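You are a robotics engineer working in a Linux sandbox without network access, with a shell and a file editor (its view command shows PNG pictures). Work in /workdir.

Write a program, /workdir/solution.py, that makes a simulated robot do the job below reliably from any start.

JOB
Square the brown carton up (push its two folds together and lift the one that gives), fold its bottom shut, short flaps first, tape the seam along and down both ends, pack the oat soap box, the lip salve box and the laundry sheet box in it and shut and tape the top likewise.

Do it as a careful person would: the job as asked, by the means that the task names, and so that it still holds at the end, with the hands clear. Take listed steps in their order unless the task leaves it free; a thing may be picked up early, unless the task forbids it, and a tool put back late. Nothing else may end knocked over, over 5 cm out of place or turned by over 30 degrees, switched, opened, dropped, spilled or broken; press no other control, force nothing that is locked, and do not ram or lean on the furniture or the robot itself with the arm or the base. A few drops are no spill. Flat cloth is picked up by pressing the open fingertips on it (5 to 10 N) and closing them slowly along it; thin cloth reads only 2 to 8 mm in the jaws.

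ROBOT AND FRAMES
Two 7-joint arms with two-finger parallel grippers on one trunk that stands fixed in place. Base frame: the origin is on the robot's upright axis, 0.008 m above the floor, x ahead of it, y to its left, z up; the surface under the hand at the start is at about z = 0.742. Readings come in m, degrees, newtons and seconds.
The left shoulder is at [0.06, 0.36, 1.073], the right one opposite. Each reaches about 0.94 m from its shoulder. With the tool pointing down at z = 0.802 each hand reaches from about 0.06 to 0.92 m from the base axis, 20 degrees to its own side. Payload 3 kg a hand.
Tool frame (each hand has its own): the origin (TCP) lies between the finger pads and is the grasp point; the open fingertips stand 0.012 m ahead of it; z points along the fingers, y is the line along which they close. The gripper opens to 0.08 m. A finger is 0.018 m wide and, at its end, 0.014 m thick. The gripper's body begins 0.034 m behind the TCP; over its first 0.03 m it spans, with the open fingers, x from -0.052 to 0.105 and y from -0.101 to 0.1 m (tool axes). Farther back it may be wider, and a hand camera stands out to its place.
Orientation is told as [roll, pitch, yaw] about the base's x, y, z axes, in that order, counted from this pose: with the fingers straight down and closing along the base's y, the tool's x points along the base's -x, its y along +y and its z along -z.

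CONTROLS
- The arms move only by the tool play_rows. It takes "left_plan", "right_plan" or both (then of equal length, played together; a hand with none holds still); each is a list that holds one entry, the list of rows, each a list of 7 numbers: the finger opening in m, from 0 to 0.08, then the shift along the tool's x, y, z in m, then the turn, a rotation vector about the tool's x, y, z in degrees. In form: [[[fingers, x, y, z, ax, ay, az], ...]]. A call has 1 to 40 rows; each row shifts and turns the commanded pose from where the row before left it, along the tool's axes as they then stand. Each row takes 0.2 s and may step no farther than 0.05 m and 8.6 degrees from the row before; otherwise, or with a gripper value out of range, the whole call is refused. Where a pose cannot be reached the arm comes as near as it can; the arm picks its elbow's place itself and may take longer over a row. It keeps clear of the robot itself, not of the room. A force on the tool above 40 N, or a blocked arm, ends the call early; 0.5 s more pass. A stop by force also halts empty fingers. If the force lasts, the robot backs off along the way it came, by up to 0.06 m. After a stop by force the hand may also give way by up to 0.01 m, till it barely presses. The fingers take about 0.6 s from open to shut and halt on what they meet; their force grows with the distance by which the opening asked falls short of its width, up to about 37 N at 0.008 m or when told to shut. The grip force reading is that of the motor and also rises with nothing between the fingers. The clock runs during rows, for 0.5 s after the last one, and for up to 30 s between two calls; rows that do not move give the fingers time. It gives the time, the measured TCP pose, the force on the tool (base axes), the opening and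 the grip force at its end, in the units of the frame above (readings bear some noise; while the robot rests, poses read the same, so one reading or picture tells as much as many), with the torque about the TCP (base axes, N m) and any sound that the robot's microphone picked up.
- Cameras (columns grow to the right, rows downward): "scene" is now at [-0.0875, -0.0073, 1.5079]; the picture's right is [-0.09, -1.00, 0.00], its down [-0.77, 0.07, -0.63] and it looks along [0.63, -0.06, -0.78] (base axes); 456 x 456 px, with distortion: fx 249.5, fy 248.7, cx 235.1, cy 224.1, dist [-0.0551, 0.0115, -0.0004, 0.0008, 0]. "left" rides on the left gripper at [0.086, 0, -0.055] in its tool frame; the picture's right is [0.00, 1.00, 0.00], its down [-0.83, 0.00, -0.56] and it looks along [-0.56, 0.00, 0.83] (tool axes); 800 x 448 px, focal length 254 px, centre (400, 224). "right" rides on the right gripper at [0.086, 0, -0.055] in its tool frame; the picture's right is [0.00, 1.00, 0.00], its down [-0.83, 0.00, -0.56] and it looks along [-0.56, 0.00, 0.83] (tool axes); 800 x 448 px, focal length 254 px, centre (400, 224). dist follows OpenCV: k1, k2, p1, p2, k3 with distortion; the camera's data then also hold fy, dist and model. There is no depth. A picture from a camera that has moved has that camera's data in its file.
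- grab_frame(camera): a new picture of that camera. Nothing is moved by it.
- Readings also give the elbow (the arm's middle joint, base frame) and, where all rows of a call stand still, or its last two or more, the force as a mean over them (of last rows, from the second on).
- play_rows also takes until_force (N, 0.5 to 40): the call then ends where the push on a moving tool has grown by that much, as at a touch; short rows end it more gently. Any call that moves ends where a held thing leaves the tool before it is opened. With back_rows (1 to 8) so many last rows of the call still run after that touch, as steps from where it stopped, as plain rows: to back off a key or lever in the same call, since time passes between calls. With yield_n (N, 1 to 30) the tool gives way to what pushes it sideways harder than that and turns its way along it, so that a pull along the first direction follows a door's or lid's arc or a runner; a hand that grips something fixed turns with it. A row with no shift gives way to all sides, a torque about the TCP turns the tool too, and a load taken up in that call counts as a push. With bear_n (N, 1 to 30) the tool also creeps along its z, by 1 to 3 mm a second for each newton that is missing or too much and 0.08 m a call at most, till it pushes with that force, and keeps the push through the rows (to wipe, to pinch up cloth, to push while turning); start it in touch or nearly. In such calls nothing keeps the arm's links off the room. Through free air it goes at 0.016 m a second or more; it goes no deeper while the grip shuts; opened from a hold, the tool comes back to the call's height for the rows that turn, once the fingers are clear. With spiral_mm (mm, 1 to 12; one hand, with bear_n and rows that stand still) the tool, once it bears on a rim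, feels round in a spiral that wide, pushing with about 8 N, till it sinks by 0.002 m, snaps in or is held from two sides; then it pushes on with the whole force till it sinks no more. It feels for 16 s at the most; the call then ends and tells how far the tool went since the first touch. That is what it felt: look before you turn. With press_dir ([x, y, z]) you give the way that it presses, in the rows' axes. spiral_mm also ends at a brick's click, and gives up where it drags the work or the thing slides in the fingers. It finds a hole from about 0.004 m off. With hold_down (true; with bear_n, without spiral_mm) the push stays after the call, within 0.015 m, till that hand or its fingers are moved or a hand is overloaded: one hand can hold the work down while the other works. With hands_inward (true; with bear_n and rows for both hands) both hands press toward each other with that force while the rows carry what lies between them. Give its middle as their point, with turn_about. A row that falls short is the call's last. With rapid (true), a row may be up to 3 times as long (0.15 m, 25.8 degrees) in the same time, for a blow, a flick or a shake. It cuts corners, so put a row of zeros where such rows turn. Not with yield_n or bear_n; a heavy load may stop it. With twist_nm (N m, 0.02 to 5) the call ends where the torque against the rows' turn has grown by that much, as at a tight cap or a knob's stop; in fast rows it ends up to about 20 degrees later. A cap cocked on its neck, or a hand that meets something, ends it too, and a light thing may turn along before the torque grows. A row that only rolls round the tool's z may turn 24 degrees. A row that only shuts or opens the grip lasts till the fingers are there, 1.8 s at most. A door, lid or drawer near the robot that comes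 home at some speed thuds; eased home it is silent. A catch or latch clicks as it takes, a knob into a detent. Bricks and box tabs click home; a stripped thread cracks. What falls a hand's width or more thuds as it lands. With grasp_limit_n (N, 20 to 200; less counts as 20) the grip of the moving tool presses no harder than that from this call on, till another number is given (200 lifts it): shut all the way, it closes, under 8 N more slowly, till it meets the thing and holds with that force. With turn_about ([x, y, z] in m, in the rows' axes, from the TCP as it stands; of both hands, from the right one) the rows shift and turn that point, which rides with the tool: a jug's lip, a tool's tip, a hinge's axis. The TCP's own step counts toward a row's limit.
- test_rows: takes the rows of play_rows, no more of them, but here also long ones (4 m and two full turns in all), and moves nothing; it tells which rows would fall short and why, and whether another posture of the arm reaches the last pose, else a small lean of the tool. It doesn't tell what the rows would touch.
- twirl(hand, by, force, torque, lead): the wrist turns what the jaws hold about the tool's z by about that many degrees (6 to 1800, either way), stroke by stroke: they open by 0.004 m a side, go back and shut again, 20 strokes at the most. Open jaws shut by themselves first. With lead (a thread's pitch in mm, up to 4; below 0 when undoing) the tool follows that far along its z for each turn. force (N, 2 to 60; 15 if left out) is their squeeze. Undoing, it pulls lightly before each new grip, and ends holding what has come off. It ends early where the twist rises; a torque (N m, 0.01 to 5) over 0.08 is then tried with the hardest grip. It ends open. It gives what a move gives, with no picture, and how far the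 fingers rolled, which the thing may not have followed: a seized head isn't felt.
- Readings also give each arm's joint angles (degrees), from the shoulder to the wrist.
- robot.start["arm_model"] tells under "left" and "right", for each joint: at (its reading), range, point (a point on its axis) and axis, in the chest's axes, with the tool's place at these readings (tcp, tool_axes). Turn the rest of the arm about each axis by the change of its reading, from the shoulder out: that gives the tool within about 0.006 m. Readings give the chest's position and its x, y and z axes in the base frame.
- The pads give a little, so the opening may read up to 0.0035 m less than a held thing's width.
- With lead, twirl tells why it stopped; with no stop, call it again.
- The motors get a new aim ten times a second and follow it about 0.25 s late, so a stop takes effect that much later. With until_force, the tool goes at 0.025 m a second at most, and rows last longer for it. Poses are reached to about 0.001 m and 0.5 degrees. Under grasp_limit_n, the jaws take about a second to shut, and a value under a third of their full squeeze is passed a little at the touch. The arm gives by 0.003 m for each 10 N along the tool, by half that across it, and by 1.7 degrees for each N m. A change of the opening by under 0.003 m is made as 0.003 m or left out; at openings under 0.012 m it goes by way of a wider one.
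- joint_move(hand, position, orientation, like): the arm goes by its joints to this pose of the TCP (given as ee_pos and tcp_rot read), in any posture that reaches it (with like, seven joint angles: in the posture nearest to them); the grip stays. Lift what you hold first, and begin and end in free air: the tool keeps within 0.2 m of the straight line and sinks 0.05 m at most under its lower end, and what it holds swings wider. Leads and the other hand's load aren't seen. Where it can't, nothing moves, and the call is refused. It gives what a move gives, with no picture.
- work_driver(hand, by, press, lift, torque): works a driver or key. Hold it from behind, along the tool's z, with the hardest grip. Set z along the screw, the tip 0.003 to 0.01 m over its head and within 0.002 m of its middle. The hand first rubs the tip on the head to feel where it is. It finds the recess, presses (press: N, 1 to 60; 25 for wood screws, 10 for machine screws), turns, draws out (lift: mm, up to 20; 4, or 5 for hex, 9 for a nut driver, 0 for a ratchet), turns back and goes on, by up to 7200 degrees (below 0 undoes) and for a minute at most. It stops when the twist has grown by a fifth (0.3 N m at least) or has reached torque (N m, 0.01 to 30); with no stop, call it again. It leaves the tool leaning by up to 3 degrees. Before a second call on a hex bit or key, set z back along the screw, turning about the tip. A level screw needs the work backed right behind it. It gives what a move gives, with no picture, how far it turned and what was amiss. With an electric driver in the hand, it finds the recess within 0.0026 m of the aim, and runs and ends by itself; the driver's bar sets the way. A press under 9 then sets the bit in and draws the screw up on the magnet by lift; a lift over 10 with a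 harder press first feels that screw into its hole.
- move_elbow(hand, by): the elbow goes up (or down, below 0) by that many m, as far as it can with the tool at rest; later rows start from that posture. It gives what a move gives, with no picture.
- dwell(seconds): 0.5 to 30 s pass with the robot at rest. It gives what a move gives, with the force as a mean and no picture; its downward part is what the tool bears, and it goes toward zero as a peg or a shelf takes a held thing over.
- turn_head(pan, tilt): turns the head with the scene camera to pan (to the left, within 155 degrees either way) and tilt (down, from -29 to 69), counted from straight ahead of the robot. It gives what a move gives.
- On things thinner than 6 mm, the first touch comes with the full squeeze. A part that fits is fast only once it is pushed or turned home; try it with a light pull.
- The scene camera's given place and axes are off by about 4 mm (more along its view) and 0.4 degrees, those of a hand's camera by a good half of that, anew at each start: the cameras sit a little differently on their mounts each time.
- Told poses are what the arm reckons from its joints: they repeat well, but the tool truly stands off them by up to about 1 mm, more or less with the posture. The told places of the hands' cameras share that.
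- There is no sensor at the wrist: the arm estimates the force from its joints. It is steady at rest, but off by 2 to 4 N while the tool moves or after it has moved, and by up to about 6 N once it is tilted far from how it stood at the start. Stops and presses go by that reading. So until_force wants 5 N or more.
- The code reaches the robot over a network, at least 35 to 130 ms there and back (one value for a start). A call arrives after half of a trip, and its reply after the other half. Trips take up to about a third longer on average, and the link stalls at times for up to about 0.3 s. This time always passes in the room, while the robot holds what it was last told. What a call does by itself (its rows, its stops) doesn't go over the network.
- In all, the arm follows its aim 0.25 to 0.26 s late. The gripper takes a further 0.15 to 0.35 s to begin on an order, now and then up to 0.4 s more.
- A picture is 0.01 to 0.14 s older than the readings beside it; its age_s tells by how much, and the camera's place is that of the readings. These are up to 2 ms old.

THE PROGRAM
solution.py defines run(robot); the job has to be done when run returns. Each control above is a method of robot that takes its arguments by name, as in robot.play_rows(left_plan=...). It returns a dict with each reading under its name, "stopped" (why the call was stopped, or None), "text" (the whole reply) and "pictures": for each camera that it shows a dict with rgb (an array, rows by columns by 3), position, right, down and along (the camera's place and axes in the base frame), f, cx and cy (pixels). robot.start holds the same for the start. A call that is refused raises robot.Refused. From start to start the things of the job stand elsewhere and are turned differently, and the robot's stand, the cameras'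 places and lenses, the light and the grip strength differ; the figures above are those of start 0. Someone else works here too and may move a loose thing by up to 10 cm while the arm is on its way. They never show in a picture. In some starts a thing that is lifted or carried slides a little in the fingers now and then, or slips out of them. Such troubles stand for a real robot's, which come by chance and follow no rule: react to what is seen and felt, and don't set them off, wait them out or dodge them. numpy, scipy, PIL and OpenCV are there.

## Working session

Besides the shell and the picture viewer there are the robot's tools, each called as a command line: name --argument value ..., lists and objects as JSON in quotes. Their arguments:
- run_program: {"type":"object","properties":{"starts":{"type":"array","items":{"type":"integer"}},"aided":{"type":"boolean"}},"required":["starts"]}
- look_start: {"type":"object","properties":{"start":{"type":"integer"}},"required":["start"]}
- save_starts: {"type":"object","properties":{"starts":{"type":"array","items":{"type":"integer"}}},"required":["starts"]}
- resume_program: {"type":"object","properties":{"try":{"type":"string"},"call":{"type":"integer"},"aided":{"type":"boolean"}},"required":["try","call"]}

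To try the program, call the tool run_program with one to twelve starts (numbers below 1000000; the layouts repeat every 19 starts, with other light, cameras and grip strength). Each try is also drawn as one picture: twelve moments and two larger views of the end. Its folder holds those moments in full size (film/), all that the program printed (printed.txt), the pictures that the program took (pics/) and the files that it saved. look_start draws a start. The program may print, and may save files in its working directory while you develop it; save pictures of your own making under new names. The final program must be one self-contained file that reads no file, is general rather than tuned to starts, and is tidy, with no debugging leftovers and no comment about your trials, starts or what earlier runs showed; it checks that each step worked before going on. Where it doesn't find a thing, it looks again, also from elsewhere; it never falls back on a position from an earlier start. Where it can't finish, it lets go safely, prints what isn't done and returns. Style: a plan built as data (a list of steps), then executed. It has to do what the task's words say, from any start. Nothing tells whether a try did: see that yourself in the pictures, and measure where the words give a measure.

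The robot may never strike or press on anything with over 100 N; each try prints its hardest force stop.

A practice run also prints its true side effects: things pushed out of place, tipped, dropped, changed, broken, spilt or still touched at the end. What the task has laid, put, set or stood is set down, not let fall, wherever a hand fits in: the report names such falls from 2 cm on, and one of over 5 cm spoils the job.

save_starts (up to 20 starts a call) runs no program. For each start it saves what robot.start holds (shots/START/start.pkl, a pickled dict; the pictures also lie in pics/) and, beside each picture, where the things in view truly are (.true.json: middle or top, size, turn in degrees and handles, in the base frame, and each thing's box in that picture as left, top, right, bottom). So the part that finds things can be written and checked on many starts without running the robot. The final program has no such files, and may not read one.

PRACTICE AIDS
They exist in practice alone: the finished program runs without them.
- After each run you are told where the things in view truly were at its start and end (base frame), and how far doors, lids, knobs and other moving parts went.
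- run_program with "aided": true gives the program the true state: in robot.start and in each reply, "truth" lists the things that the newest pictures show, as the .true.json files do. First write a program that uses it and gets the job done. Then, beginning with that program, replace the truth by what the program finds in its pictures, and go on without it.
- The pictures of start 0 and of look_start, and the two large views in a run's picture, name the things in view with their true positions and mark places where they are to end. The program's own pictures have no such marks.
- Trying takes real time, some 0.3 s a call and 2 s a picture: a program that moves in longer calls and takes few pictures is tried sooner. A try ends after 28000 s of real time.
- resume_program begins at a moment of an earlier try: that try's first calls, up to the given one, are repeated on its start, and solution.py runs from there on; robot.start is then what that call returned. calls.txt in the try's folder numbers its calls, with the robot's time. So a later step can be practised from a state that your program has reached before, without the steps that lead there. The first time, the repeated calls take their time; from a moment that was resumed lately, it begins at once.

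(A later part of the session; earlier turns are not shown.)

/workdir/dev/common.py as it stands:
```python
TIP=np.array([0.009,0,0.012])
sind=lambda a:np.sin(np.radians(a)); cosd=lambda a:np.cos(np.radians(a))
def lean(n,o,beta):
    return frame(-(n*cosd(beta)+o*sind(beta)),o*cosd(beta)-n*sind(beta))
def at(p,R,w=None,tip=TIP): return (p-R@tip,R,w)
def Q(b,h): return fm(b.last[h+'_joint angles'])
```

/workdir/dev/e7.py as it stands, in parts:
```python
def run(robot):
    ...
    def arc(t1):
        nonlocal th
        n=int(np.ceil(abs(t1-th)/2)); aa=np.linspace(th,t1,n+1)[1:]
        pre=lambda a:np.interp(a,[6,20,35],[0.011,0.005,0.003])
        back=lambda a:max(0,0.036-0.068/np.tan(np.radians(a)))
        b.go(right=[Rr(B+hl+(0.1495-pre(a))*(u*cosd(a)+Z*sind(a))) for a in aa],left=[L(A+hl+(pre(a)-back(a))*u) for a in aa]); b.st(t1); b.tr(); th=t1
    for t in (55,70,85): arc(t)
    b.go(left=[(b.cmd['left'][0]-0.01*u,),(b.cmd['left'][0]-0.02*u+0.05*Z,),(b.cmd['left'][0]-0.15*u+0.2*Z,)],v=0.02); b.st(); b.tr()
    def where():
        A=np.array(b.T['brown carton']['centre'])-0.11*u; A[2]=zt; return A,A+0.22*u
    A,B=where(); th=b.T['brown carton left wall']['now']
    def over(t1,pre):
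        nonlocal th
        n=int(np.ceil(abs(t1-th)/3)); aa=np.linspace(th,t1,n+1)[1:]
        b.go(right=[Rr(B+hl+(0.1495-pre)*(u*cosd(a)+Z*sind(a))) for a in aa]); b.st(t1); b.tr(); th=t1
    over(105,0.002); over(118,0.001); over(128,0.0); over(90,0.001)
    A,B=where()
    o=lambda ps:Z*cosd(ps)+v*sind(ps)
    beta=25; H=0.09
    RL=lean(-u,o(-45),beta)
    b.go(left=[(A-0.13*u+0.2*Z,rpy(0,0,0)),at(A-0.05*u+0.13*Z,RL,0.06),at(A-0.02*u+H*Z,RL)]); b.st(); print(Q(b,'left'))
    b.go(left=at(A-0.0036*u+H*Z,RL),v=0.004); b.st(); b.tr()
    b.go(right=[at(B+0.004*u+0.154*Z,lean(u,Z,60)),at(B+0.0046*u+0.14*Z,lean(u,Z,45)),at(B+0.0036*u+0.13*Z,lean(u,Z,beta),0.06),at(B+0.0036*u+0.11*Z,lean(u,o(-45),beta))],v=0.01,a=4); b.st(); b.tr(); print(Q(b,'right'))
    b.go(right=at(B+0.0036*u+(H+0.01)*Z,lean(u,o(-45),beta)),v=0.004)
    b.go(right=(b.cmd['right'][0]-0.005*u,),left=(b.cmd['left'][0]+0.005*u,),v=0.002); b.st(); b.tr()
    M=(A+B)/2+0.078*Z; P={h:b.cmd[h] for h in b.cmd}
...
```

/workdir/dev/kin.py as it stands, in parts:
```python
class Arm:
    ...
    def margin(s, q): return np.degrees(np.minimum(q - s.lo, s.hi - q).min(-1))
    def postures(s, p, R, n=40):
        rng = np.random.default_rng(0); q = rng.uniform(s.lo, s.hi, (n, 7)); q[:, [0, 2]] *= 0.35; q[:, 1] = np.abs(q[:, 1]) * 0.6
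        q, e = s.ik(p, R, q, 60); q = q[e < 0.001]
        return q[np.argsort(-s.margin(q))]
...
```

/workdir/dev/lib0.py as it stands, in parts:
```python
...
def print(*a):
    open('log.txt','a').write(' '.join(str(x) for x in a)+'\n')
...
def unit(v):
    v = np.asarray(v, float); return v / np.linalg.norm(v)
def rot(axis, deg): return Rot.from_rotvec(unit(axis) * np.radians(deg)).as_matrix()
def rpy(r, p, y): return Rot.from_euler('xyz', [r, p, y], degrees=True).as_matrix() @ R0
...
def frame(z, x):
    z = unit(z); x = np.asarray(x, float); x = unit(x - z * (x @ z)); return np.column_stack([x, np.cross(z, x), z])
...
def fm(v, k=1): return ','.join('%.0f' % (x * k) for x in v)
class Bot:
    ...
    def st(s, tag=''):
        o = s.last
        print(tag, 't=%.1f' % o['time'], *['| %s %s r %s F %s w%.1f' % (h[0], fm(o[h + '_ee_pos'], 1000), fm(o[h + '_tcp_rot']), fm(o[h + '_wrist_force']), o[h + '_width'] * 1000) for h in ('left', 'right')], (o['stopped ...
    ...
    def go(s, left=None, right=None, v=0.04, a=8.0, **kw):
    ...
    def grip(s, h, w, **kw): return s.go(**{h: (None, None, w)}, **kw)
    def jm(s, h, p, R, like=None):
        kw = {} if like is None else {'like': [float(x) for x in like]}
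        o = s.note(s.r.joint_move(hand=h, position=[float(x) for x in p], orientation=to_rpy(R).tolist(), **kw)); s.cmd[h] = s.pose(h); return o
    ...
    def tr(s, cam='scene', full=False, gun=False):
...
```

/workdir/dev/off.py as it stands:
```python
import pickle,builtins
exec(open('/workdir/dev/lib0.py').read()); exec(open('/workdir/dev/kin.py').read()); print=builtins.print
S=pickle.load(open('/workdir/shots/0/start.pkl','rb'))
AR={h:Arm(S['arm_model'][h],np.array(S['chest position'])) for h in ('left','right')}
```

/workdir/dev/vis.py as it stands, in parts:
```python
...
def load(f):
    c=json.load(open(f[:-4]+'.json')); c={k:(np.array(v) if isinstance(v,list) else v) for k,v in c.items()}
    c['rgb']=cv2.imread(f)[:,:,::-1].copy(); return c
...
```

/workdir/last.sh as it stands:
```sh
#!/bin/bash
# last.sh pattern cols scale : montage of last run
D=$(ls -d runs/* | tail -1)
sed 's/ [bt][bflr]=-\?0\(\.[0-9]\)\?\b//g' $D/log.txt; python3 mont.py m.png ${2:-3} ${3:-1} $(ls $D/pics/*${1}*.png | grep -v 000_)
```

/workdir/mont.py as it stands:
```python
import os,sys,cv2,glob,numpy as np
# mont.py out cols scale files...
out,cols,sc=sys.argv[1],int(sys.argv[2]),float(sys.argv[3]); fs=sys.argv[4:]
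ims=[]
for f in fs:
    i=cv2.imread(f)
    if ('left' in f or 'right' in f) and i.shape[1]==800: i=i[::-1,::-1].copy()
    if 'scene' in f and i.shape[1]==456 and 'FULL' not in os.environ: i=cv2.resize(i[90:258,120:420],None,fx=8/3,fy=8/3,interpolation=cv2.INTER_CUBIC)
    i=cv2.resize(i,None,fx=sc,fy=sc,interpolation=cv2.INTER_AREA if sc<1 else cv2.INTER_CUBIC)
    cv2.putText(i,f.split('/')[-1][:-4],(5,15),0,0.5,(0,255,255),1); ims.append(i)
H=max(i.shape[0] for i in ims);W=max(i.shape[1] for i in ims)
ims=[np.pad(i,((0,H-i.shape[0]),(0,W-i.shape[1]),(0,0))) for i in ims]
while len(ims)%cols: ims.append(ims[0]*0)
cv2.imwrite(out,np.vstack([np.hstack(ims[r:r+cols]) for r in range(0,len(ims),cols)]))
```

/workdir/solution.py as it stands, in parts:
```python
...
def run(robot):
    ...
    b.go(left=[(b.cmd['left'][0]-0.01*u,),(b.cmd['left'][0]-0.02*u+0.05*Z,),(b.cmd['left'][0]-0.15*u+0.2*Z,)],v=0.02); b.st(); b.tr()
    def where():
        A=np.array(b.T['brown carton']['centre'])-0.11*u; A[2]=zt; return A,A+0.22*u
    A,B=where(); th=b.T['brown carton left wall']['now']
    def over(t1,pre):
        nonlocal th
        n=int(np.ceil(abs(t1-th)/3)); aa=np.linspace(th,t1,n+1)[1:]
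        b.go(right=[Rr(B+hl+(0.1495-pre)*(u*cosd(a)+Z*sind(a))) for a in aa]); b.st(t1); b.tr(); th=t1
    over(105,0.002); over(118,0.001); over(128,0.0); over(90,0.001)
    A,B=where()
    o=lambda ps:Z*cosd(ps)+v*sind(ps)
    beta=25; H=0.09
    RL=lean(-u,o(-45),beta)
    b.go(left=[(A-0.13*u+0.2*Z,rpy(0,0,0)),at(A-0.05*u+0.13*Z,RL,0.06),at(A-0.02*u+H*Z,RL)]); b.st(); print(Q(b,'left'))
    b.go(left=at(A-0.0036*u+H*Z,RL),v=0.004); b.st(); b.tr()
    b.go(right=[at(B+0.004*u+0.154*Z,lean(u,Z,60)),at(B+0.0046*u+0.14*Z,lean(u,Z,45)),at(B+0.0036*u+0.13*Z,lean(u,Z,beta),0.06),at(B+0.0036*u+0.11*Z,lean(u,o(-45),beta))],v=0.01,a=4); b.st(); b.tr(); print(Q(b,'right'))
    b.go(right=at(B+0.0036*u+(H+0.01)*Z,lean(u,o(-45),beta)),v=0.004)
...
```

View /workdir/m.png

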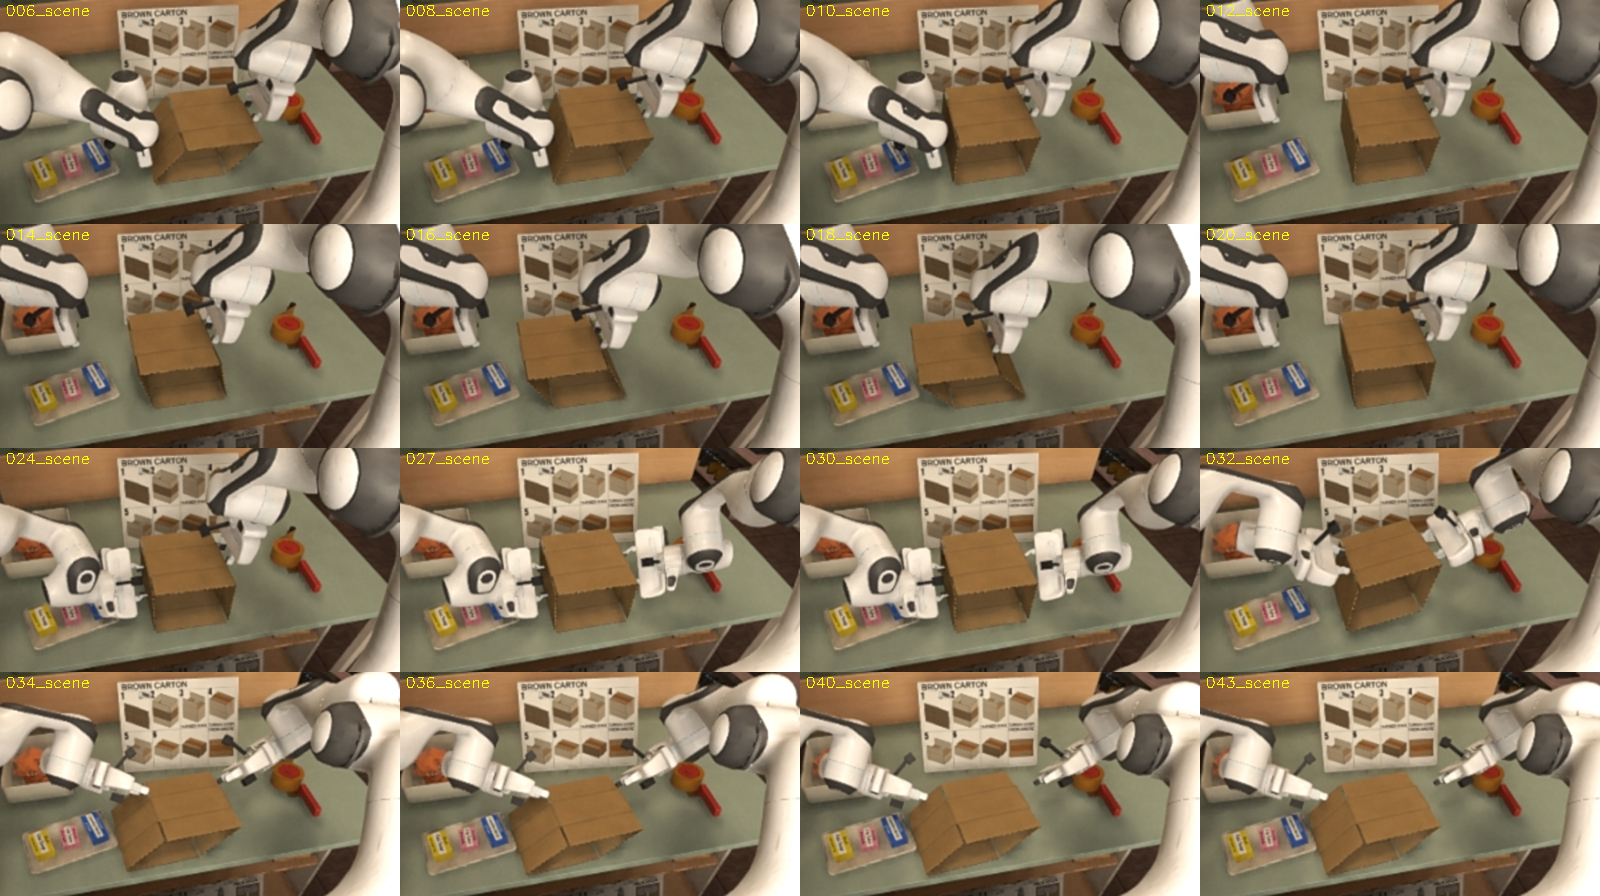

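```bash
cd /workdir && cat > dev/lay.py <<'E'
import json
def truth(k):
    T={}
    for c in ('left','right','scene'):
        d=json.load(open(f'/workdir/shots/{k}/pics/000_{c}.true.json'))
        for t in d['things']: T[t['name']]=t
    return T
def lay(k):
    T=truth(k); c=np.array(T['brown carton']['centre']); y=T['brown carton']['yaw']; c[2]=T['brown carton']['foot_top_z'][0]
    u=np.array([np.cos(np.radians(y)),np.sin(np.radians(y)),0]); return T,c,u,np.cross(Z,u)
E
cat > /tmp/a.py <<'E'
exec(open('/workdir/dev/off.py').read()); exec(open('/workdir/dev/common.py').read()); exec(open('/workdir/dev/lay.py').read())
for k in range(19):
    T,c,u,v=lay(k); out=[]
    for h in ('left','right'):
      for az in (-20,0,20):
        for sx in (1,-1):
            z=v*cosd(az)+u*sind(az); R=frame(z,sx*u); p=c-0.112*v+0.151*Z
            q=AR[h].postures(p,R,24); out.append('%3d'%(AR[h].margin(q[0]) if len(q) else -1))
      out.append('|')
    z=v*cosd(30)-Z*sind(30)
    for sx in (1,-1):
        q=AR['left'].postures(c-0.11*u-0.11*v+0.09*Z,frame(z,sx*Z),24); out.append('%3d'%(AR['left'].margin(q[0]) if len(q) else -1))
    print(k,fm(c,1000),T['brown carton']['yaw'],'tray',fm(T['toiletries tray']['centre'][:2],1000),T['toiletries tray']['yaw'],'gun',fm(T['red tape gun']['handles'][0][:2],1000),T['red tape gun']['yaw'],'leaf',fm(T['carton leaflet']['centre'][:2],1000) if 'carton leaflet' in T else '',*out)
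E
python3 /tmp/a.py
```

```text
0 635,-165,742 -86.0 tray 590,182 -160.0 gun 660,-597 2.0 leaf 1000,-207  45  45  54  52  35  37 |  15  11  20  19  28  26 |  55  23Traceback (most recent call last):
  File "/tmp/a.py", line 13, in <module>
    print(k,fm(c,1000),T['brown carton']['yaw'],'tray',fm(T['toiletries tray']['centre'][:2],1000),T['toiletries tray']['yaw'],'gun',fm(T['red tape gun']['handles'][0][:2],1000),T['red tape gun']['yaw'],'leaf',fm(T['carton leaflet']['centre'][:2],1000) if 'carton leaflet' in T else '',*out)
                                                                                                                                        ~^^^^^^^^^^^^^^^^
KeyError: 'red tape gun'
```

```bash
cd /workdir && sed -i "s/'gun',fm(T\['red tape gun'\]\['handles'\]\[0\]\[:2\],1000),T\['red tape gun'\]\['yaw'\],/'gun',*((fm(T['red tape gun']['handles'][0][:2],1000),T['red tape gun']['yaw']) if 'red tape gun' in T else ()),/" /tmp/a.py; python3 /tmp/a.py
```

```text
0 635,-165,742 -86.0 tray 590,182 -160.0 gun 660,-597 2.0 leaf 1000,-207  45  45  54  52  35  37 |  15  11  20  19  28  26 |  55  23
1 622,-40,760 -107.0 tray 543,244 67.0 gun leaf 948,-66  41  42  21  23   4   9 |  37  36  46  46  59  59 |   6   4
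2 561,-277,757 -85.0 tray 573,96 -152.0 gun 504,-671 9.0 leaf   28  28  44  44  49  51 |   7   1   9   2   5   4 |  61  26
3 717,-83,743 -78.0 tray 687,250 21.0 gun leaf   43  44  53  53  35  39 |  13  10  10  13  35  35 |  57  24
4 629,-164,759 -96.0 tray 597,232 -90.0 gun leaf   55  55  46  49  22  24 |   8  11  24  22  32  31 |  43  20
5 559,-47,758 -98.0 tray 554,266 43.0 gun 493,-440 -13.0 leaf 923,-48  43  44  33  34  16  15 |  23  23  32  31  43  43 |  26  24
6 554,-192,745 -59.0 tray 542,300 -135.0 gun leaf   -1  -1  30  30  45  45 |  13  12  11   6  10   6 |  56  18
7 648,-218,751 -73.0 tray 666,146 -15.0 gun 621,-613 3.0 leaf   -1  -1  36  36  47  47 |  26  20  16  10  16  16 |  57  24
8 724,-98,749 -79.0 tray 712,201 70.0 gun 576,-558 -10.0 leaf   42  42  52  52  35  38 |  13   9   9  12  35  34 |  60  24
9 628,-282,751 -63.0 tray 690,100 -14.0 gun 586,-670 21.0 leaf   -1  -1  -1  -1  26  26 |  21  24  22  16  16  13 |  42  19
10 635,-90,760 -88.0 tray 643,232 87.0 gun leaf   58  58  50  50  26  29 |   9   9  28  27  36  35 |  45  14
11 704,-120,756 -83.0 tray 725,148 -59.0 gun 674,-571 -5.0 leaf   45  46  54  51  33  34 |  10   6  14  15  37  38 |  58  25Traceback (most recent call last):
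  File "/tmp/a.py", line 3, in <module>
    T,c,u,v=lay(k); out=[]
            ~~~^^^
  File "<string>", line 9, in lay
KeyError: 'brown carton'
```

```bash
cd /workdir && python3 - <<'E'
s=open('dev/e7.py').read()
i=s.index("    o=lambda ps")
s=s[:i].replace("b.st(t1); b.tr(); th=t1","th=t1").replace("over(90,0.001)","over(90,0.002); b.tr()")+'''    M=(A+B)/2+0.0755*Z; print(b.T['brown carton back bottom flap'],b.T['brown carton left bottom flap'])
    R=frame(v,-u); p=M+0.0745*Z-0.105*v
    b.jm('left',p-0.06*v+0.05*Z,R); b.st(); print(Q(b,'left'))
    b.go(left=[(p-0.05*v,R,0.04),(p,R)],v=0.02); b.tr('left'); b.grip('left',0.0); b.st()
    b.go(right=[(b.cmd['right'][0]+0.02*u+0.01*Z,),(b.cmd['right'][0]+0.2*u+0.15*Z,)]); b.st(); b.tr()
    def carry(a,lift):
        T=rot(np.cross(Z,v),a); z=0.0755*cosd(a)+0.127*sind(a)-0.0755+lift
        return (M+z*Z+T@(p-M)+0.03*u*a/90,T@R)
    for seq in ([(0,0.015)]+[(a,0.02) for a in range(5,46,5)],[(a,0.02) for a in range(50,91,5)],[(90,0.004),(90,0.001)]):
        b.go(left=[carry(*x) for x in seq],v=0.02); b.st(); b.tr(); print(Q(b,'left'))
    b.tr('scene left',full=True)
    b.grip('left',0.04); b.go(left=(b.cmd['left'][0]+0.1*Z,)); b.tr('scene left')
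    robot.dwell(seconds=20); b.tr('scene')
'''
open('dev/e8.py','w').write(s)
E
cat dev/lib0.py dev/common.py dev/e8.py > solution.py
```

```text
(no output)
```

run_program --starts '[0]' --aided true

```text
start 0: the program ran to its end; ended at 67 s after 32 calls; force stops 0; side effects: none; picture: runs/014_start0/film.png
truly, at the start (base frame, m): brown carton middle [0.635, -0.165, 0.744], turned -86.0 degrees; oat soap box middle [0.562, 0.257, 0.762], turned -156.0 degrees; brown carton inside top [0.59, -0.168, 0.821], turned -86.0 degrees; lip salve box middle [0.592, 0.178, 0.757], turned -165.0 degrees; laundry sheet box middle [0.619, 0.103, 0.761], turned -158.0 degrees; brown carton back wall middle [0.646, -0.314, 0.753], turned to 178.0 degrees (shut 90.0, open 0.0); brown carton back bottom flap middle [0.558, -0.321, 0.753], turned to 0.0 degrees (shut 90.0, open 0.0); toiletries tray middle [0.59, 0.182, 0.747], turned -160.0 degrees; brown carton back top flap middle [0.735, -0.307, 0.753], turned to 0.0 degrees (shut 90.0, open 0.0); brown carton left wall middle [0.632, -0.13, 0.751], turned to 2.0 degrees (shut 90.0, open 0.0); brown carton front bottom flap middle [0.546, -0.171, 0.744], turned to 0.0 degrees (shut 90.0, open 0.0); brown carton left bottom flap middle [0.548, -0.136, 0.751], turned to 0.0 degrees (shut 90.0, open 0.0); brown carton front top flap middle [0.724, -0.158, 0.744], turned to 0.0 degrees (shut 90.0, open 0.0); brown carton left top flap middle [0.717, -0.123, 0.751], turned to 0.0 degrees (shut 90.0, open 0.0); carton leaflet middle [1.0, -0.207, 0.875], turned -89.0 degrees; red tape gun middle [0.753, -0.576, 0.771], turned 2.0 degrees
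truly, at the end (base frame, m): brown carton middle [0.722, -0.301, 0.744], turned -56.0 degrees; laundry sheet box middle [0.619, 0.103, 0.761], turned -158.0 degrees; brown carton back bottom flap middle [0.676, -0.391, 0.889], turned to 1.4 degrees (shut 90.0, open 0.0); brown carton back wall middle [0.749, -0.341, 0.89], turned to 108.8 degrees (shut 90.0, open 0.0); brown carton left wall middle [0.673, -0.228, 0.818], turned to 71.2 degrees (shut 90.0, open 0.0); brown carton back top flap middle [0.822, -0.291, 0.89], turned to 0.1 degrees (shut 90.0, open 0.0); brown carton left top flap middle [0.743, -0.18, 0.818], turned to -0.1 degrees (shut 90.0, open 0.0); brown carton left bottom flap middle [0.602, -0.276, 0.818], turned to -0.8 degrees (shut 90.0, open 0.0); brown carton right bottom flap middle [0.728, -0.461, 0.816], turned to -0.2 degrees (shut 90.0, open 0.0); brown carton right wall middle [0.798, -0.413, 0.816], turned to 71.2 degrees (shut 90.0, open 0.0); red tape gun middle [0.753, -0.576, 0.771], turned 2.0 degrees; brown carton front top flap middle [0.795, -0.251, 0.744], turned to 0.2 degrees (shut 90.0, open 0.0); brown carton front bottom flap middle [0.649, -0.351, 0.745], turned to 1.2 degrees (shut 90.0, open 0.0); brown carton right top flap middle [0.869, -0.365, 0.816], turned to 0.0 degrees (shut 90.0, open 0.0); carton leaflet middle [1.0, -0.207, 0.875], turned -89.0 degrees
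truly, parts that move: brown carton back wall turns from 90 (shut) to 0 (open) degrees: 178 at the start, 51 to 178 on the way, 108.8 at the end; brown carton back bottom flap turns from 90 (shut) to 0 (open) degrees: 0 at the start, 0 to 2.6 on the way, 1.4 at the end; brown carton back top flap turns from 90 (shut) to 0 (open) degrees: 0 at the start, 0 to 0.1 on the way, 0.1 at the end; brown carton left wall turns from 90 (shut) to 0 (open) degrees: 2 at the start, 2 to 129 on the way, 71.2 at the end; brown carton front bottom flap turns from 90 (shut) to 0 (open) degrees: 0 at the start, 0 to 1.3 on the way, 1.2 at the end; brown carton left bottom flap turns from 90 (shut) to 0 (open) degrees: 0 at the start, -0.8 to 0.7 on the way, -0.8 at the end; brown carton front top flap turns from 90 (shut) to 0 (open) degrees: 0 at the start, 0 to 0.2 on the way, 0.2 at the end; brown carton left top flap turns from 90 (shut) to 0 (open) degrees: 0 at the start, -0.1 to 0 on the way, -0.1 at the end
```

```bash
cd /workdir && ./last.sh _ 4 0.5 | grep -v "box'\?, 'centre\|tray\|leaflet\|tape gun" | sed "s/, 'box': .*//; s/'moves': 'turns', //; s/, 'shut_open.*//"
```

```text
 t=6.7 | l 629,-46,757 r -0,-7,-86 F -4,22,7 w60.0 | r 655,-435,762 r 0,11,-86 F 1,-21,-2 w50.0 
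 t=20.5 | l 612,133,957 r -0,-8,-86 F -1,-0,-0 w60.0 | r 646,-300,906 r 0,12,-86 F 1,-2,7 w50.0 
    wb=95 wl=85 wr=85 ('bro', [0.636, -0.165, 0.744], -86.0, 0)
    wb=87 wl=93 wr=93 ('bro', [0.637, -0.171, 0.744], -86.0, 0)
{'name': 'brown carton back bottom flap', 'centre': [0.548, -0.17, 0.898], 'handles': [[0.521, -0.208, 0.898]], 'axis': [0.08, -1.0, 0.0], 'pivot': [0.586, -0.167, 0.898], 'now': 0.0
 t=32.4 | l 472,-183,942 r 90,-0,-86 F 5,1,2 w60.0 | r 645,-285,904 r 0,12,-85 F -1,-2,3 w50.0 
94,41,-29,107,-92,66,57
    bb=2.6 bf=1.3 wb=56.3 wl=123.7 wr=123.7 ('bro', [0.728, -0.302, 0.764], -54.0, 10)
 t=35.7 | l 533,-179,892 r 90,0,-86 F 3,2,1 w0.0 | r 646,-286,904 r 0,12,-85 F -1,-1,1 w50.0 
 t=37.8 | l 533,-179,892 r 90,0,-86 F 4,2,1 w0.0 | r 661,-485,1054 r -0,12,-85 F -2,0,-1 w50.0 
    bb=1.4 bf=1.2 wb=108.8 wl=71.2 ('bro', [0.722, -0.301, 0.744], -56.0, 0)
 t=40.6 | l 616,-188,1032 r 45,0,-85 F 1,3,1 w0.0 | r 661,-485,1054 r 0,12,-85 F -1,-1,-1 w50.0 
    bb=1.4 bf=1.2 wb=108.8 wl=71.2 ('bro', [0.722, -0.301, 0.744], -56.0, 0)
58,34,-12,86,-46,42,-5
TEXT ['left hand out of reach, approached as far as the arm can: row 6 (row 6: the arm is stretched; short by 0.003 m and 1.0 degrees)']
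SHORT left
 t=42.6 | l 681,-193,1028 r 16,0,-86 F -1,0,1 w0.0 | r 661,-485,1054 r 0,12,-85 F 1,1,-2 w50.0 
    bb=1.4 bf=1.2 wb=108.8 wl=71.2 ('bro', [0.722, -0.301, 0.744], -56.0, 0)
44,65,3,26,-15,79,-40
TEXT ['left hand out of reach, approached as far as the arm can: row 1 (row 1: the arm is stretched; short by 0.019 m and 5.0 degrees)']
SHORT left
 t=43.5 | l 681,-193,1026 r 16,0,-86 F -0,0,1 w0.0 | r 661,-485,1054 r -0,12,-85 F 1,1,-2 w50.0 
    bb=1.4 bf=1.2 wb=108.8 wl=71.2 ('bro', [0.722, -0.301, 0.744], -56.0, 0)
44,66,3,24,-15,80,-40
    bb=1.4 bf=1.2 wb=108.8 wl=71.2 ('bro', [0.722, -0.301, 0.744], -56.0, 0)
       {'name': 'brown carton', 'centre': [0.722, -0.301, 0.744], 'size': [0.22, 0.101, 0.004], 'yaw': -56.0, 'tilt': 0, 'foot_top_z': [0.742, 0.746]}
       {'name': 'brown carton inside', 'top': [0.685, -0.326, 0.821], 'size': [0.208, 0.138], 'yaw': -56.0}
       {'name': 'brown carton back bottom flap', 'centre': [0.676, -0.391, 0.889], 'handles': [[0.671, -0.437, 0.888]], 'axis': [0.56, -0.83, 0.0], 'pivot': [0.707, -0.369, 0.89], 'now': 1.4
       {'name': 'brown carton left wall', 'centre': [0.673, -0.228, 0.818], 'axis': [-0.83, -0.56, 0.0], 'pivot': [0.687, -0.25, 0.888], 'now': 71.2
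       {'name': 'brown carton back wall', 'centre': [0.749, -0.341, 0.89], 'axis': [-0.83, -0.56, 0.0], 'pivot': [0.811, -0.431, 0.888], 'now': 108.8
       {'name': 'brown carton left top flap', 'centre': [0.743, -0.18, 0.818], 'handles': [[0.767, -0.164, 0.818]], 'axis': [-0.18, 0.27, -0.95], 'pivot': [0.711, -0.202, 0.818], 'now': -0.1
       {'name': 'brown carton back top flap', 'centre': [0.822, -0.291, 0.89], 'handles': [[0.847, -0.274, 0.89]], 'axis': [-0.56, 0.83, 0.0], 'pivot': [0.791, -0.312, 0.89], 'now': 0.1
       {'name': 'brown carton left bottom flap', 'centre': [0.602, -0.276, 0.818], 'handles': [[0.582, -0.298, 0.841]], 'axis': [0.18, -0.27, 0.95], 'pivot': [0.634, -0.255, 0.818], 'now': -0.8
       {'name': 'brown carton right bottom flap', 'centre': [0.728, -0.461, 0.816], 'handles': [[0.699, -0.471, 0.793]], 'axis': [-0.18, 0.27, -0.95], 'pivot': [0.76, -0.439, 0.816], 'now': -0.2
       {'name': 'brown carton front top flap', 'centre': [0.795, -0.251, 0.744], 'handles': [[0.82, -0.234, 0.744]], 'axis': [0.56, -0.83, 0.0], 'pivot': [0.764, -0.272, 0.744], 'now': 0.2
       {'name': 'brown carton front bottom flap', 'centre': [0.649, -0.351, 0.745], 'handles': [[0.604, -0.338, 0.745]], 'axis': [-0.56, 0.83, 0.0], 'pivot': [0.68, -0.329, 0.744], 'now': 1.2
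TEXT ['left hand out of reach, approached as far as the arm can: row 1 (row 1: the arm is stretched; short by 0.023 m and 0.0 degrees)']
SHORT left
    bb=1.4 bf=1.2 wb=108.8 wl=71.2 ('bro', [0.722, -0.301, 0.744], -56.0, 0)
    bb=1.4 bf=1.2 wb=108.8 wl=71.2 ('bro', [0.722, -0.301, 0.744], -56.0, 0)
```

View /workdir/m.png

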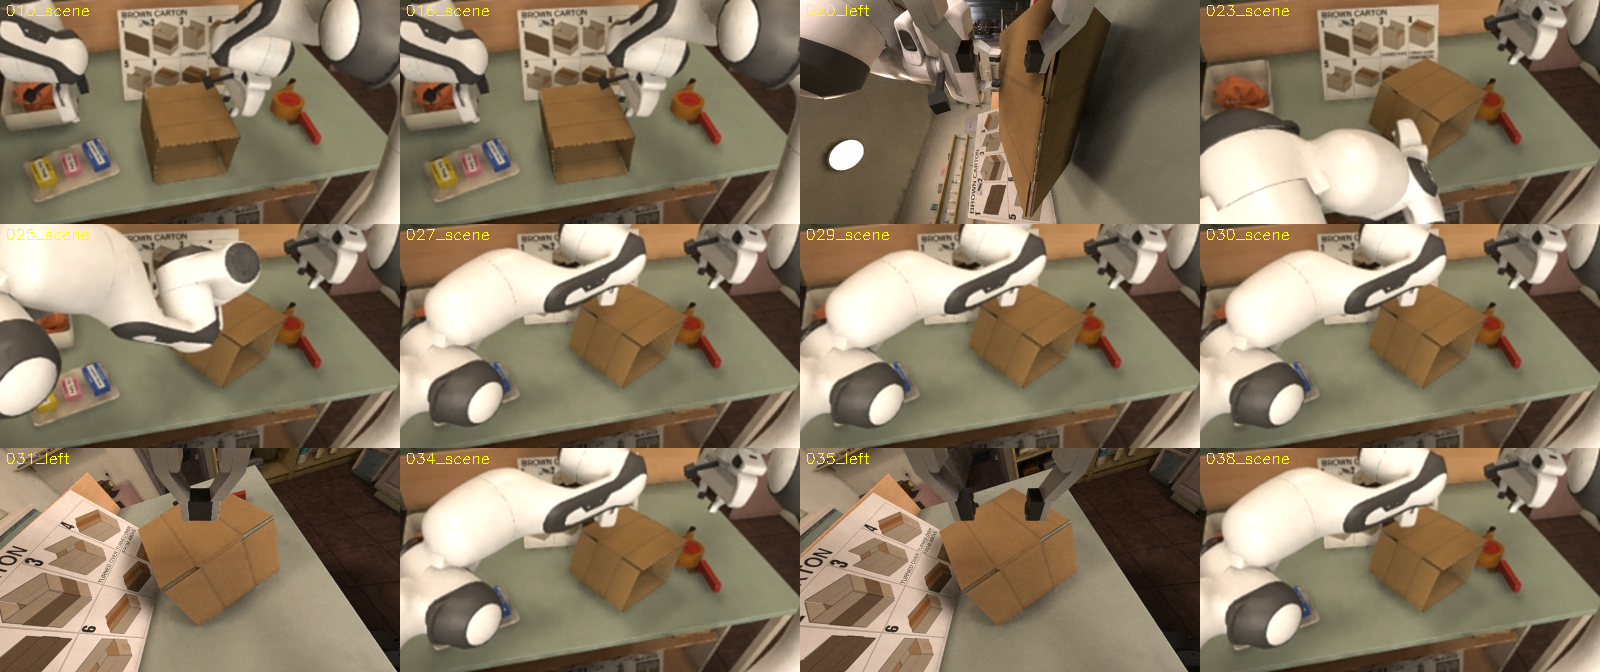

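```bash
cd /workdir && cat >> dev/common.py <<'E'
def nm(b,n): return b.T.get('brown carton '+n)
def standing(b,zt):
    P={n:np.array(nm(b,n)['centre']) for n in ('left wall','back wall') if nm(b,n)}; f=np.array(b.T['brown carton']['centre'])
    M=(f+P['back wall'])/2; u=unit((M-P['left wall'])*[1,1,0]); M[2]=zt; return M,u,np.cross(Z,u)
def short_pose(M,e,x,hz,phi,r=0.04,le=28,gap=0.0):
    # e: outward; x: camera side
    z=-Z*cosd(le)-e*sind(le); R=frame(z,x); side=-e*cosd(le)+Z*sind(le)
    d=Z*cosd(phi)-e*sind(phi); n=e*cosd(phi)+Z*sind(phi)
    c=M+0.11*e+hz*Z+r*d+(0.0018+gap+0.007*abs(side@n))*n
    return (c-0.047*side-0.012*z,R,0.08)
E
python3 - <<'E'
s=open('/workdir/dev/e8.py').read()
i=s.index("    over(105")
s=s[:i]+'''    over(105,0.002); over(118,0.001); over(133,0.0); b.tr(); over(95,0.0); over(75,-0.003)
    b.go(right=[(b.cmd['right'][0]+0.02*u+0.01*Z,),([0.55,-0.45,1.05],rpy(0,0,0))]); b.st(); b.tr()
    f=nm(b,'back bottom flap'); p=np.array(f['pivot'])-0.054*v; M=p+0.105*v-0.0745*Z; print(f)
    R=frame(v,-u)
    b.go(left=[([0.45,-0.1,1.1],rpy(0,0,-86)),(p-0.07*v+0.12*Z,R)]); b.st(); print(Q(b,'left')); b.tr()
    b.go(left=[(p-0.06*v,R,0.04),(p,R)],v=0.02); b.tr('left'); b.grip('left',0.0); b.st()
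    G=np.array([0.58,-0.15,M[2]]); yaw=30
    def carry(a,lift):
        T=rot(Z,yaw*a/90)@rot(np.cross(Z,v),a); z=(M[2]-zt)*(cosd(a)-1)+0.127*sind(a)+lift
        return (M+(G-M)*a/90+z*Z+T@(p-M),T@R)
    for seq in ([(0,0.015)]+[(a,0.02) for a in range(5,46,5)],[(a,0.02) for a in range(50,91,5)],[(90,0.004),(90,0.001)]):
        b.go(left=[carry(*x) for x in seq],v=0.02); b.st(); b.tr('left'); print(Q(b,'left'))
    b.grip('left',0.04); b.go(left=[(b.cmd['left'][0]+0.06*Z,),([0.5,0.05,1.08],rpy(0,0,30))]); b.tr('scene left',full=True)
    M,u,v=standing(b,zt); print(M,u)
    S=lambda phi,**k:dict(left=short_pose(M,-u,-v,0.1735,phi,**k),right=short_pose(M,u,-v,0.1735,phi,**k))
    s=S(0,gap=0.03); b.go(**{h:[(s[h][0]+0.08*Z,*s[h][1:]),s[h]] for h in s})
    def fold(a0,a1):
        ps=[S(a) for a in np.linspace(a0,a1,int(abs(a1-a0)/7.5)+1)]; b.go(**{h:[p[h] for p in ps] for h in s},v=0.008); b.st(a1); b.tr()
    fold(0,45); fold(45,90); fold(90,30); fold(30,110); fold(110,130); fold(130,50)
'''
open('/workdir/dev/e9.py','w').write(s)
E
cat dev/lib0.py dev/common.py dev/e9.py > solution.py
cat > last.sh <<'E'
#!/bin/bash
# last.sh pattern cols scale : montage of last run
D=$(ls -d runs/* | tail -1)
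sed 's/ [bt][bflr]=-\?[01]\(\.[0-9]\)\?\b//g' $D/log.txt | grep -v "box'\?, 'centre\|'name': 'toil\|leaflet\|'name': 'red" | sed "s/, 'box': .*//; s/'moves': 'turns', //; s/, 'shut_open.*//; s/{'name': 'brown carton//; s/'handles': \[\[[^]]*\]\], //"; python3 mont.py m.png ${2:-3} ${3:-1} $(ls $D/pics/*${1}*.png | grep -v 000_)
E
```

```text
(no output)
```

run_program --starts '[0]' --aided true

```text
start 0: the program ran to its end; ended at 71 s after 43 calls; force stops 0; side effects: none; picture: runs/015_start0/film.png
truly, at the start (base frame, m): brown carton middle [0.635, -0.165, 0.744], turned -86.0 degrees; oat soap box middle [0.562, 0.257, 0.762], turned -156.0 degrees; brown carton inside top [0.59, -0.168, 0.821], turned -86.0 degrees; lip salve box middle [0.592, 0.178, 0.757], turned -165.0 degrees; laundry sheet box middle [0.619, 0.103, 0.761], turned -158.0 degrees; brown carton back wall middle [0.646, -0.314, 0.753], turned to 178.0 degrees (shut 90.0, open 0.0); brown carton back bottom flap middle [0.558, -0.321, 0.753], turned to 0.0 degrees (shut 90.0, open 0.0); toiletries tray middle [0.59, 0.182, 0.747], turned -160.0 degrees; brown carton back top flap middle [0.735, -0.307, 0.753], turned to 0.0 degrees (shut 90.0, open 0.0); brown carton left wall middle [0.632, -0.13, 0.751], turned to 2.0 degrees (shut 90.0, open 0.0); brown carton front bottom flap middle [0.546, -0.171, 0.744], turned to 0.0 degrees (shut 90.0, open 0.0); brown carton left bottom flap middle [0.548, -0.136, 0.751], turned to 0.0 degrees (shut 90.0, open 0.0); brown carton front top flap middle [0.724, -0.158, 0.744], turned to 0.0 degrees (shut 90.0, open 0.0); brown carton left top flap middle [0.717, -0.123, 0.751], turned to 0.0 degrees (shut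 90.0, open 0.0); carton leaflet middle [1.0, -0.207, 0.875], turned -89.0 degrees; red tape gun middle [0.753, -0.576, 0.771], turned 2.0 degrees
truly, at the end (base frame, m): brown carton middle [0.505, -0.175, 0.869], turned -56.0 degrees; oat soap box middle [0.562, 0.257, 0.762], turned -156.0 degrees; brown carton inside top [0.568, -0.132, 0.913], turned -56.0 degrees; lip salve box middle [0.592, 0.178, 0.757], turned -165.0 degrees; laundry sheet box middle [0.619, 0.103, 0.761], turned -158.0 degrees; brown carton right bottom flap middle [0.613, -0.196, 0.932], turned to 64.4 degrees (shut 90.0, open 0.0); brown carton left bottom flap middle [0.525, -0.068, 0.933], turned to 63.0 degrees (shut 90.0, open 0.0); brown carton right wall middle [0.631, -0.225, 0.869], turned to 89.1 degrees (shut 90.0, open 0.0); brown carton left wall middle [0.506, -0.04, 0.869], turned to 89.1 degrees (shut 90.0, open 0.0); brown carton right top flap middle [0.631, -0.225, 0.784], turned to -0.0 degrees (shut 90.0, open 0.0); brown carton left top flap middle [0.506, -0.04, 0.784], turned to 0.0 degrees (shut 90.0, open 0.0); brown carton back bottom flap middle [0.633, -0.09, 0.958], turned to -0.2 degrees (shut 90.0, open 0.0); brown carton front bottom flap middle [0.505, -0.175, 0.958], turned to 0.0 degrees (shut 90.0, open 0.0); brown carton back wall middle [0.633, -0.09, 0.869], turned to 90.9 degrees (shut 90.0, open 0.0); brown carton back top flap middle [0.633, -0.091, 0.78], turned to 0.5 degrees (shut 90.0, open 0.0); brown carton front top flap middle [0.505, -0.174, 0.78], turned to 0.6 degrees (shut 90.0, open 0.0)
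truly, parts that move: brown carton back wall turns from 90 (shut) to 0 (open) degrees: 178 at the start, 45.8 to 178 on the way, 90.9 at the end; brown carton back bottom flap turns from 90 (shut) to 0 (open) degrees: 0 at the start, -1.9 to 0.3 on the way, -0.2 at the end; brown carton back top flap turns from 90 (shut) to 0 (open) degrees: 0 at the start, 0 to 0.6 on the way, 0.5 at the end; brown carton left wall turns from 90 (shut) to 0 (open) degrees: 2 at the start, 2 to 134.2 on the way, 89.1 at the end; brown carton front bottom flap turns from 90 (shut) to 0 (open) degrees: 0 at the start, 0 to 0 on the way, 0 at the end; brown carton left bottom flap turns from 90 (shut) to 0 (open) degrees: 0 at the start, 0 to 121.6 on the way, 63 at the end; brown carton front top flap turns from 90 (shut) to 0 (open) degrees: 0 at the start, 0 to 0.6 on the way, 0.6 at the end; brown carton left top flap turns from 90 (shut) to 0 (open) degrees: 0 at the start, 0 to 0 on the way, 0 at the end
```

```bash
cd /workdir && ./last.sh _ 4 0.5
```

```text
 t=6.7 | l 628,-46,757 r -0,-7,-86 F -4,22,7 w60.0 | r 655,-435,762 r 0,11,-86 F 1,-21,-2 w50.0 
 t=20.5 | l 612,133,956 r -0,-8,-86 F -0,-0,-0 w60.0 | r 646,-299,906 r 0,12,-86 F 1,-3,6 w50.0 
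    wb=94.7 wl=85.3 wr=85.3 ('bro', [0.636, -0.166, 0.744], -86.0, 0)
    wb=45.8 wl=134.2 wr=134.2 ('bro', [0.636, -0.168, 0.744], -86.0, 0)
 t=33.9 | l 612,133,956 r -0,-8,-86 F -0,1,2 w60.0 | r 549,-450,1049 r 0,-0,0 F -0,-2,-2 w50.0 
    wb=105.5 wl=74.5 wr=74.5 ('bro', [0.636, -0.169, 0.744], -86.0, 0)
 back bottom flap', 'centre': [0.551, -0.216, 0.892], 'axis': [0.07, -1.0, 0.0], 'pivot': [0.589, -0.213, 0.892], 'now': 0.0
 t=38.7 | l 464,-222,1012 r 90,0,-85 F 2,1,3 w60.0 | r 550,-450,1050 r 0,-0,0 F 1,-1,-0 w50.0 
54,35,20,102,-109,87,45
    wb=105.5 wl=74.5 ('bro', [0.636, -0.169, 0.744], -86.0, 0)
    wb=105.5 wl=74.5 wr=74.5 ('bro', [0.636, -0.169, 0.744], -86.0, 0)
 t=42.9 | l 534,-216,892 r 90,0,-85 F 1,1,2 w3.3 | r 550,-450,1050 r 0,-0,0 F 0,-2,-1 w50.0 
 t=45.9 | l 588,-186,1033 r 45,-0,-70 F 2,2,0 w3.3 | r 550,-450,1050 r 0,-0,0 F 0,1,-1 w50.0 
    wb=105.2 wl=74.8 wr=74.8 ('bro', [0.547, -0.162, 0.854], -71.0, 45)
32,39,31,80,-69,70,14
 t=48.5 | l 641,-107,994 r 0,0,-56 F 1,-0,-1 w3.3 | r 550,-450,1050 r 0,-0,0 F -2,-1,-1 w50.0 
    wb=105.2 wl=74.8 wr=74.8 ('bro', [0.5, -0.158, 0.883], -55.0, 88)
12,49,44,68,-33,75,-2
 t=49.5 | l 641,-106,976 r -0,0,-56 F 2,-0,2 w3.3 | r 550,-450,1050 r 0,-0,0 F -2,-1,-1 w50.0 
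    wb=105.2 wl=74.8 wr=74.8 ('bro', [0.497, -0.159, 0.869], -56.0, 89)
11,50,44,70,-33,73,-2
    wb=105.2 wl=74.8 wr=74.8 ('bro', [0.497, -0.159, 0.869], -56.0, 90)
       ', 'centre': [0.497, -0.159, 0.869], 'size': [0.22, 0.101, 0.004], 'yaw': -56.0, 'tilt': 90, 'foot_top_z': [0.818, 0.919]}
        inside', 'top': [0.561, -0.116, 0.913], 'size': [0.208, 0.138], 'yaw': -56.0}
        left bottom flap', 'centre': [0.507, -0.041, 0.954], 'axis': [0.94, 0.33, 0.0], 'pivot': [0.507, -0.041, 0.916], 'now': 0.0
        left wall', 'centre': [0.507, -0.041, 0.869], 'axis': [0.0, 0.0, 1.0], 'pivot': [0.578, -0.018, 0.869], 'now': 74.8
        front bottom flap', 'centre': [0.497, -0.159, 0.958], 'axis': [-0.56, 0.83, 0.0], 'pivot': [0.497, -0.159, 0.919], 'now': 0.0
        back bottom flap', 'centre': [0.642, -0.107, 0.958], 'axis': [0.56, -0.83, 0.0], 'pivot': [0.642, -0.107, 0.919], 'now': -0.2
        right bottom flap', 'centre': [0.632, -0.226, 0.954], 'axis': [-0.94, -0.33, 0.0], 'pivot': [0.632, -0.226, 0.916], 'now': -0.0
        right wall', 'centre': [0.632, -0.226, 0.869], 'axis': [0.0, 0.0, 1.0], 'pivot': [0.561, -0.249, 0.869], 'now': 74.8
        back wall', 'centre': [0.642, -0.107, 0.869], 'axis': [0.0, 0.0, 1.0], 'pivot': [0.702, -0.199, 0.869], 'now': 105.2
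        left top flap', 'centre': [0.507, -0.041, 0.784], 'axis': [-0.94, -0.33, 0.0], 'pivot': [0.507, -0.041, 0.822], 'now': 0.0
        right top flap', 'centre': [0.632, -0.226, 0.784], 'axis': [0.94, 0.33, 0.0], 'pivot': [0.632, -0.226, 0.822], 'now': -0.0
        front top flap', 'centre': [0.497, -0.159, 0.78], 'axis': [0.56, -0.83, 0.0], 'pivot': [0.497, -0.159, 0.818], 'now': 0.3
        back top flap', 'centre': [0.642, -0.108, 0.78], 'axis': [-0.56, 0.83, 0.0], 'pivot': [0.642, -0.107, 0.818], 'now': 0.0
[ 0.5695 -0.133   0.7423] [ 0.5619 -0.8272  0.    ]
45 t=59.0 | l 494,-22,935 r -28,-0,34 F -4,7,-0 w79.2 | r 645,-245,936 r 28,-0,34 F 4,-6,0 w79.2 
    bl=44.4 br=42.5 wb=90.2 wl=89.8 wr=89.8 ('bro', [0.505, -0.175, 0.869], -56.0, 90)
90 t=61.0 | l 503,-35,913 r -28,-0,34 F -1,5,6 w79.9 | r 637,-232,913 r 28,-0,34 F 2,-4,5 w79.9 
    bl=83 br=82.9 wb=90.1 wl=89.9 wr=89.9 ('bro', [0.505, -0.175, 0.869], -56.0, 90)
30 t=63.5 | l 489,-14,942 r -28,-0,34 F 3,-2,1 w80.0 | r 650,-251,942 r 28,0,34 F -1,1,-0 w80.0 
    bl=41.2 br=41.1 wb=90.3 wl=89.7 wr=89.7 ('bro', [0.505, -0.175, 0.869], -56.0, 90)
110 t=66.3 | l 504,-35,901 r -28,-0,34 F 2,2,6 w80.0 | r 636,-229,900 r 28,-0,34 F 0,-3,6 w80.0 
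    bl=102 br=104.2 wb=90.5 wl=89.5 wr=89.5 ('bro', [0.505, -0.175, 0.869], -56.0, 90)
130 t=67.6 | l 501,-32,889 r -28,-0,34 F 2,-1,6 w80.0 | r 637,-232,888 r 28,-0,34 F 0,0,7 w80.0 
    bl=121.6 br=123.8 wb=90.5 wl=89.5 wr=89.5 ('bro', [0.505, -0.175, 0.869], -56.0, 90)
50 t=70.5 | l 496,-26,933 r -28,-0,34 F 1,-1,-2 w80.0 | r 642,-239,933 r 28,0,34 F -2,2,-1 w80.0 
    bl=63 br=64.4 wb=90.9 wl=89.1 wr=89.1 ('bro', [0.505, -0.175, 0.869], -56.0, 90)
```

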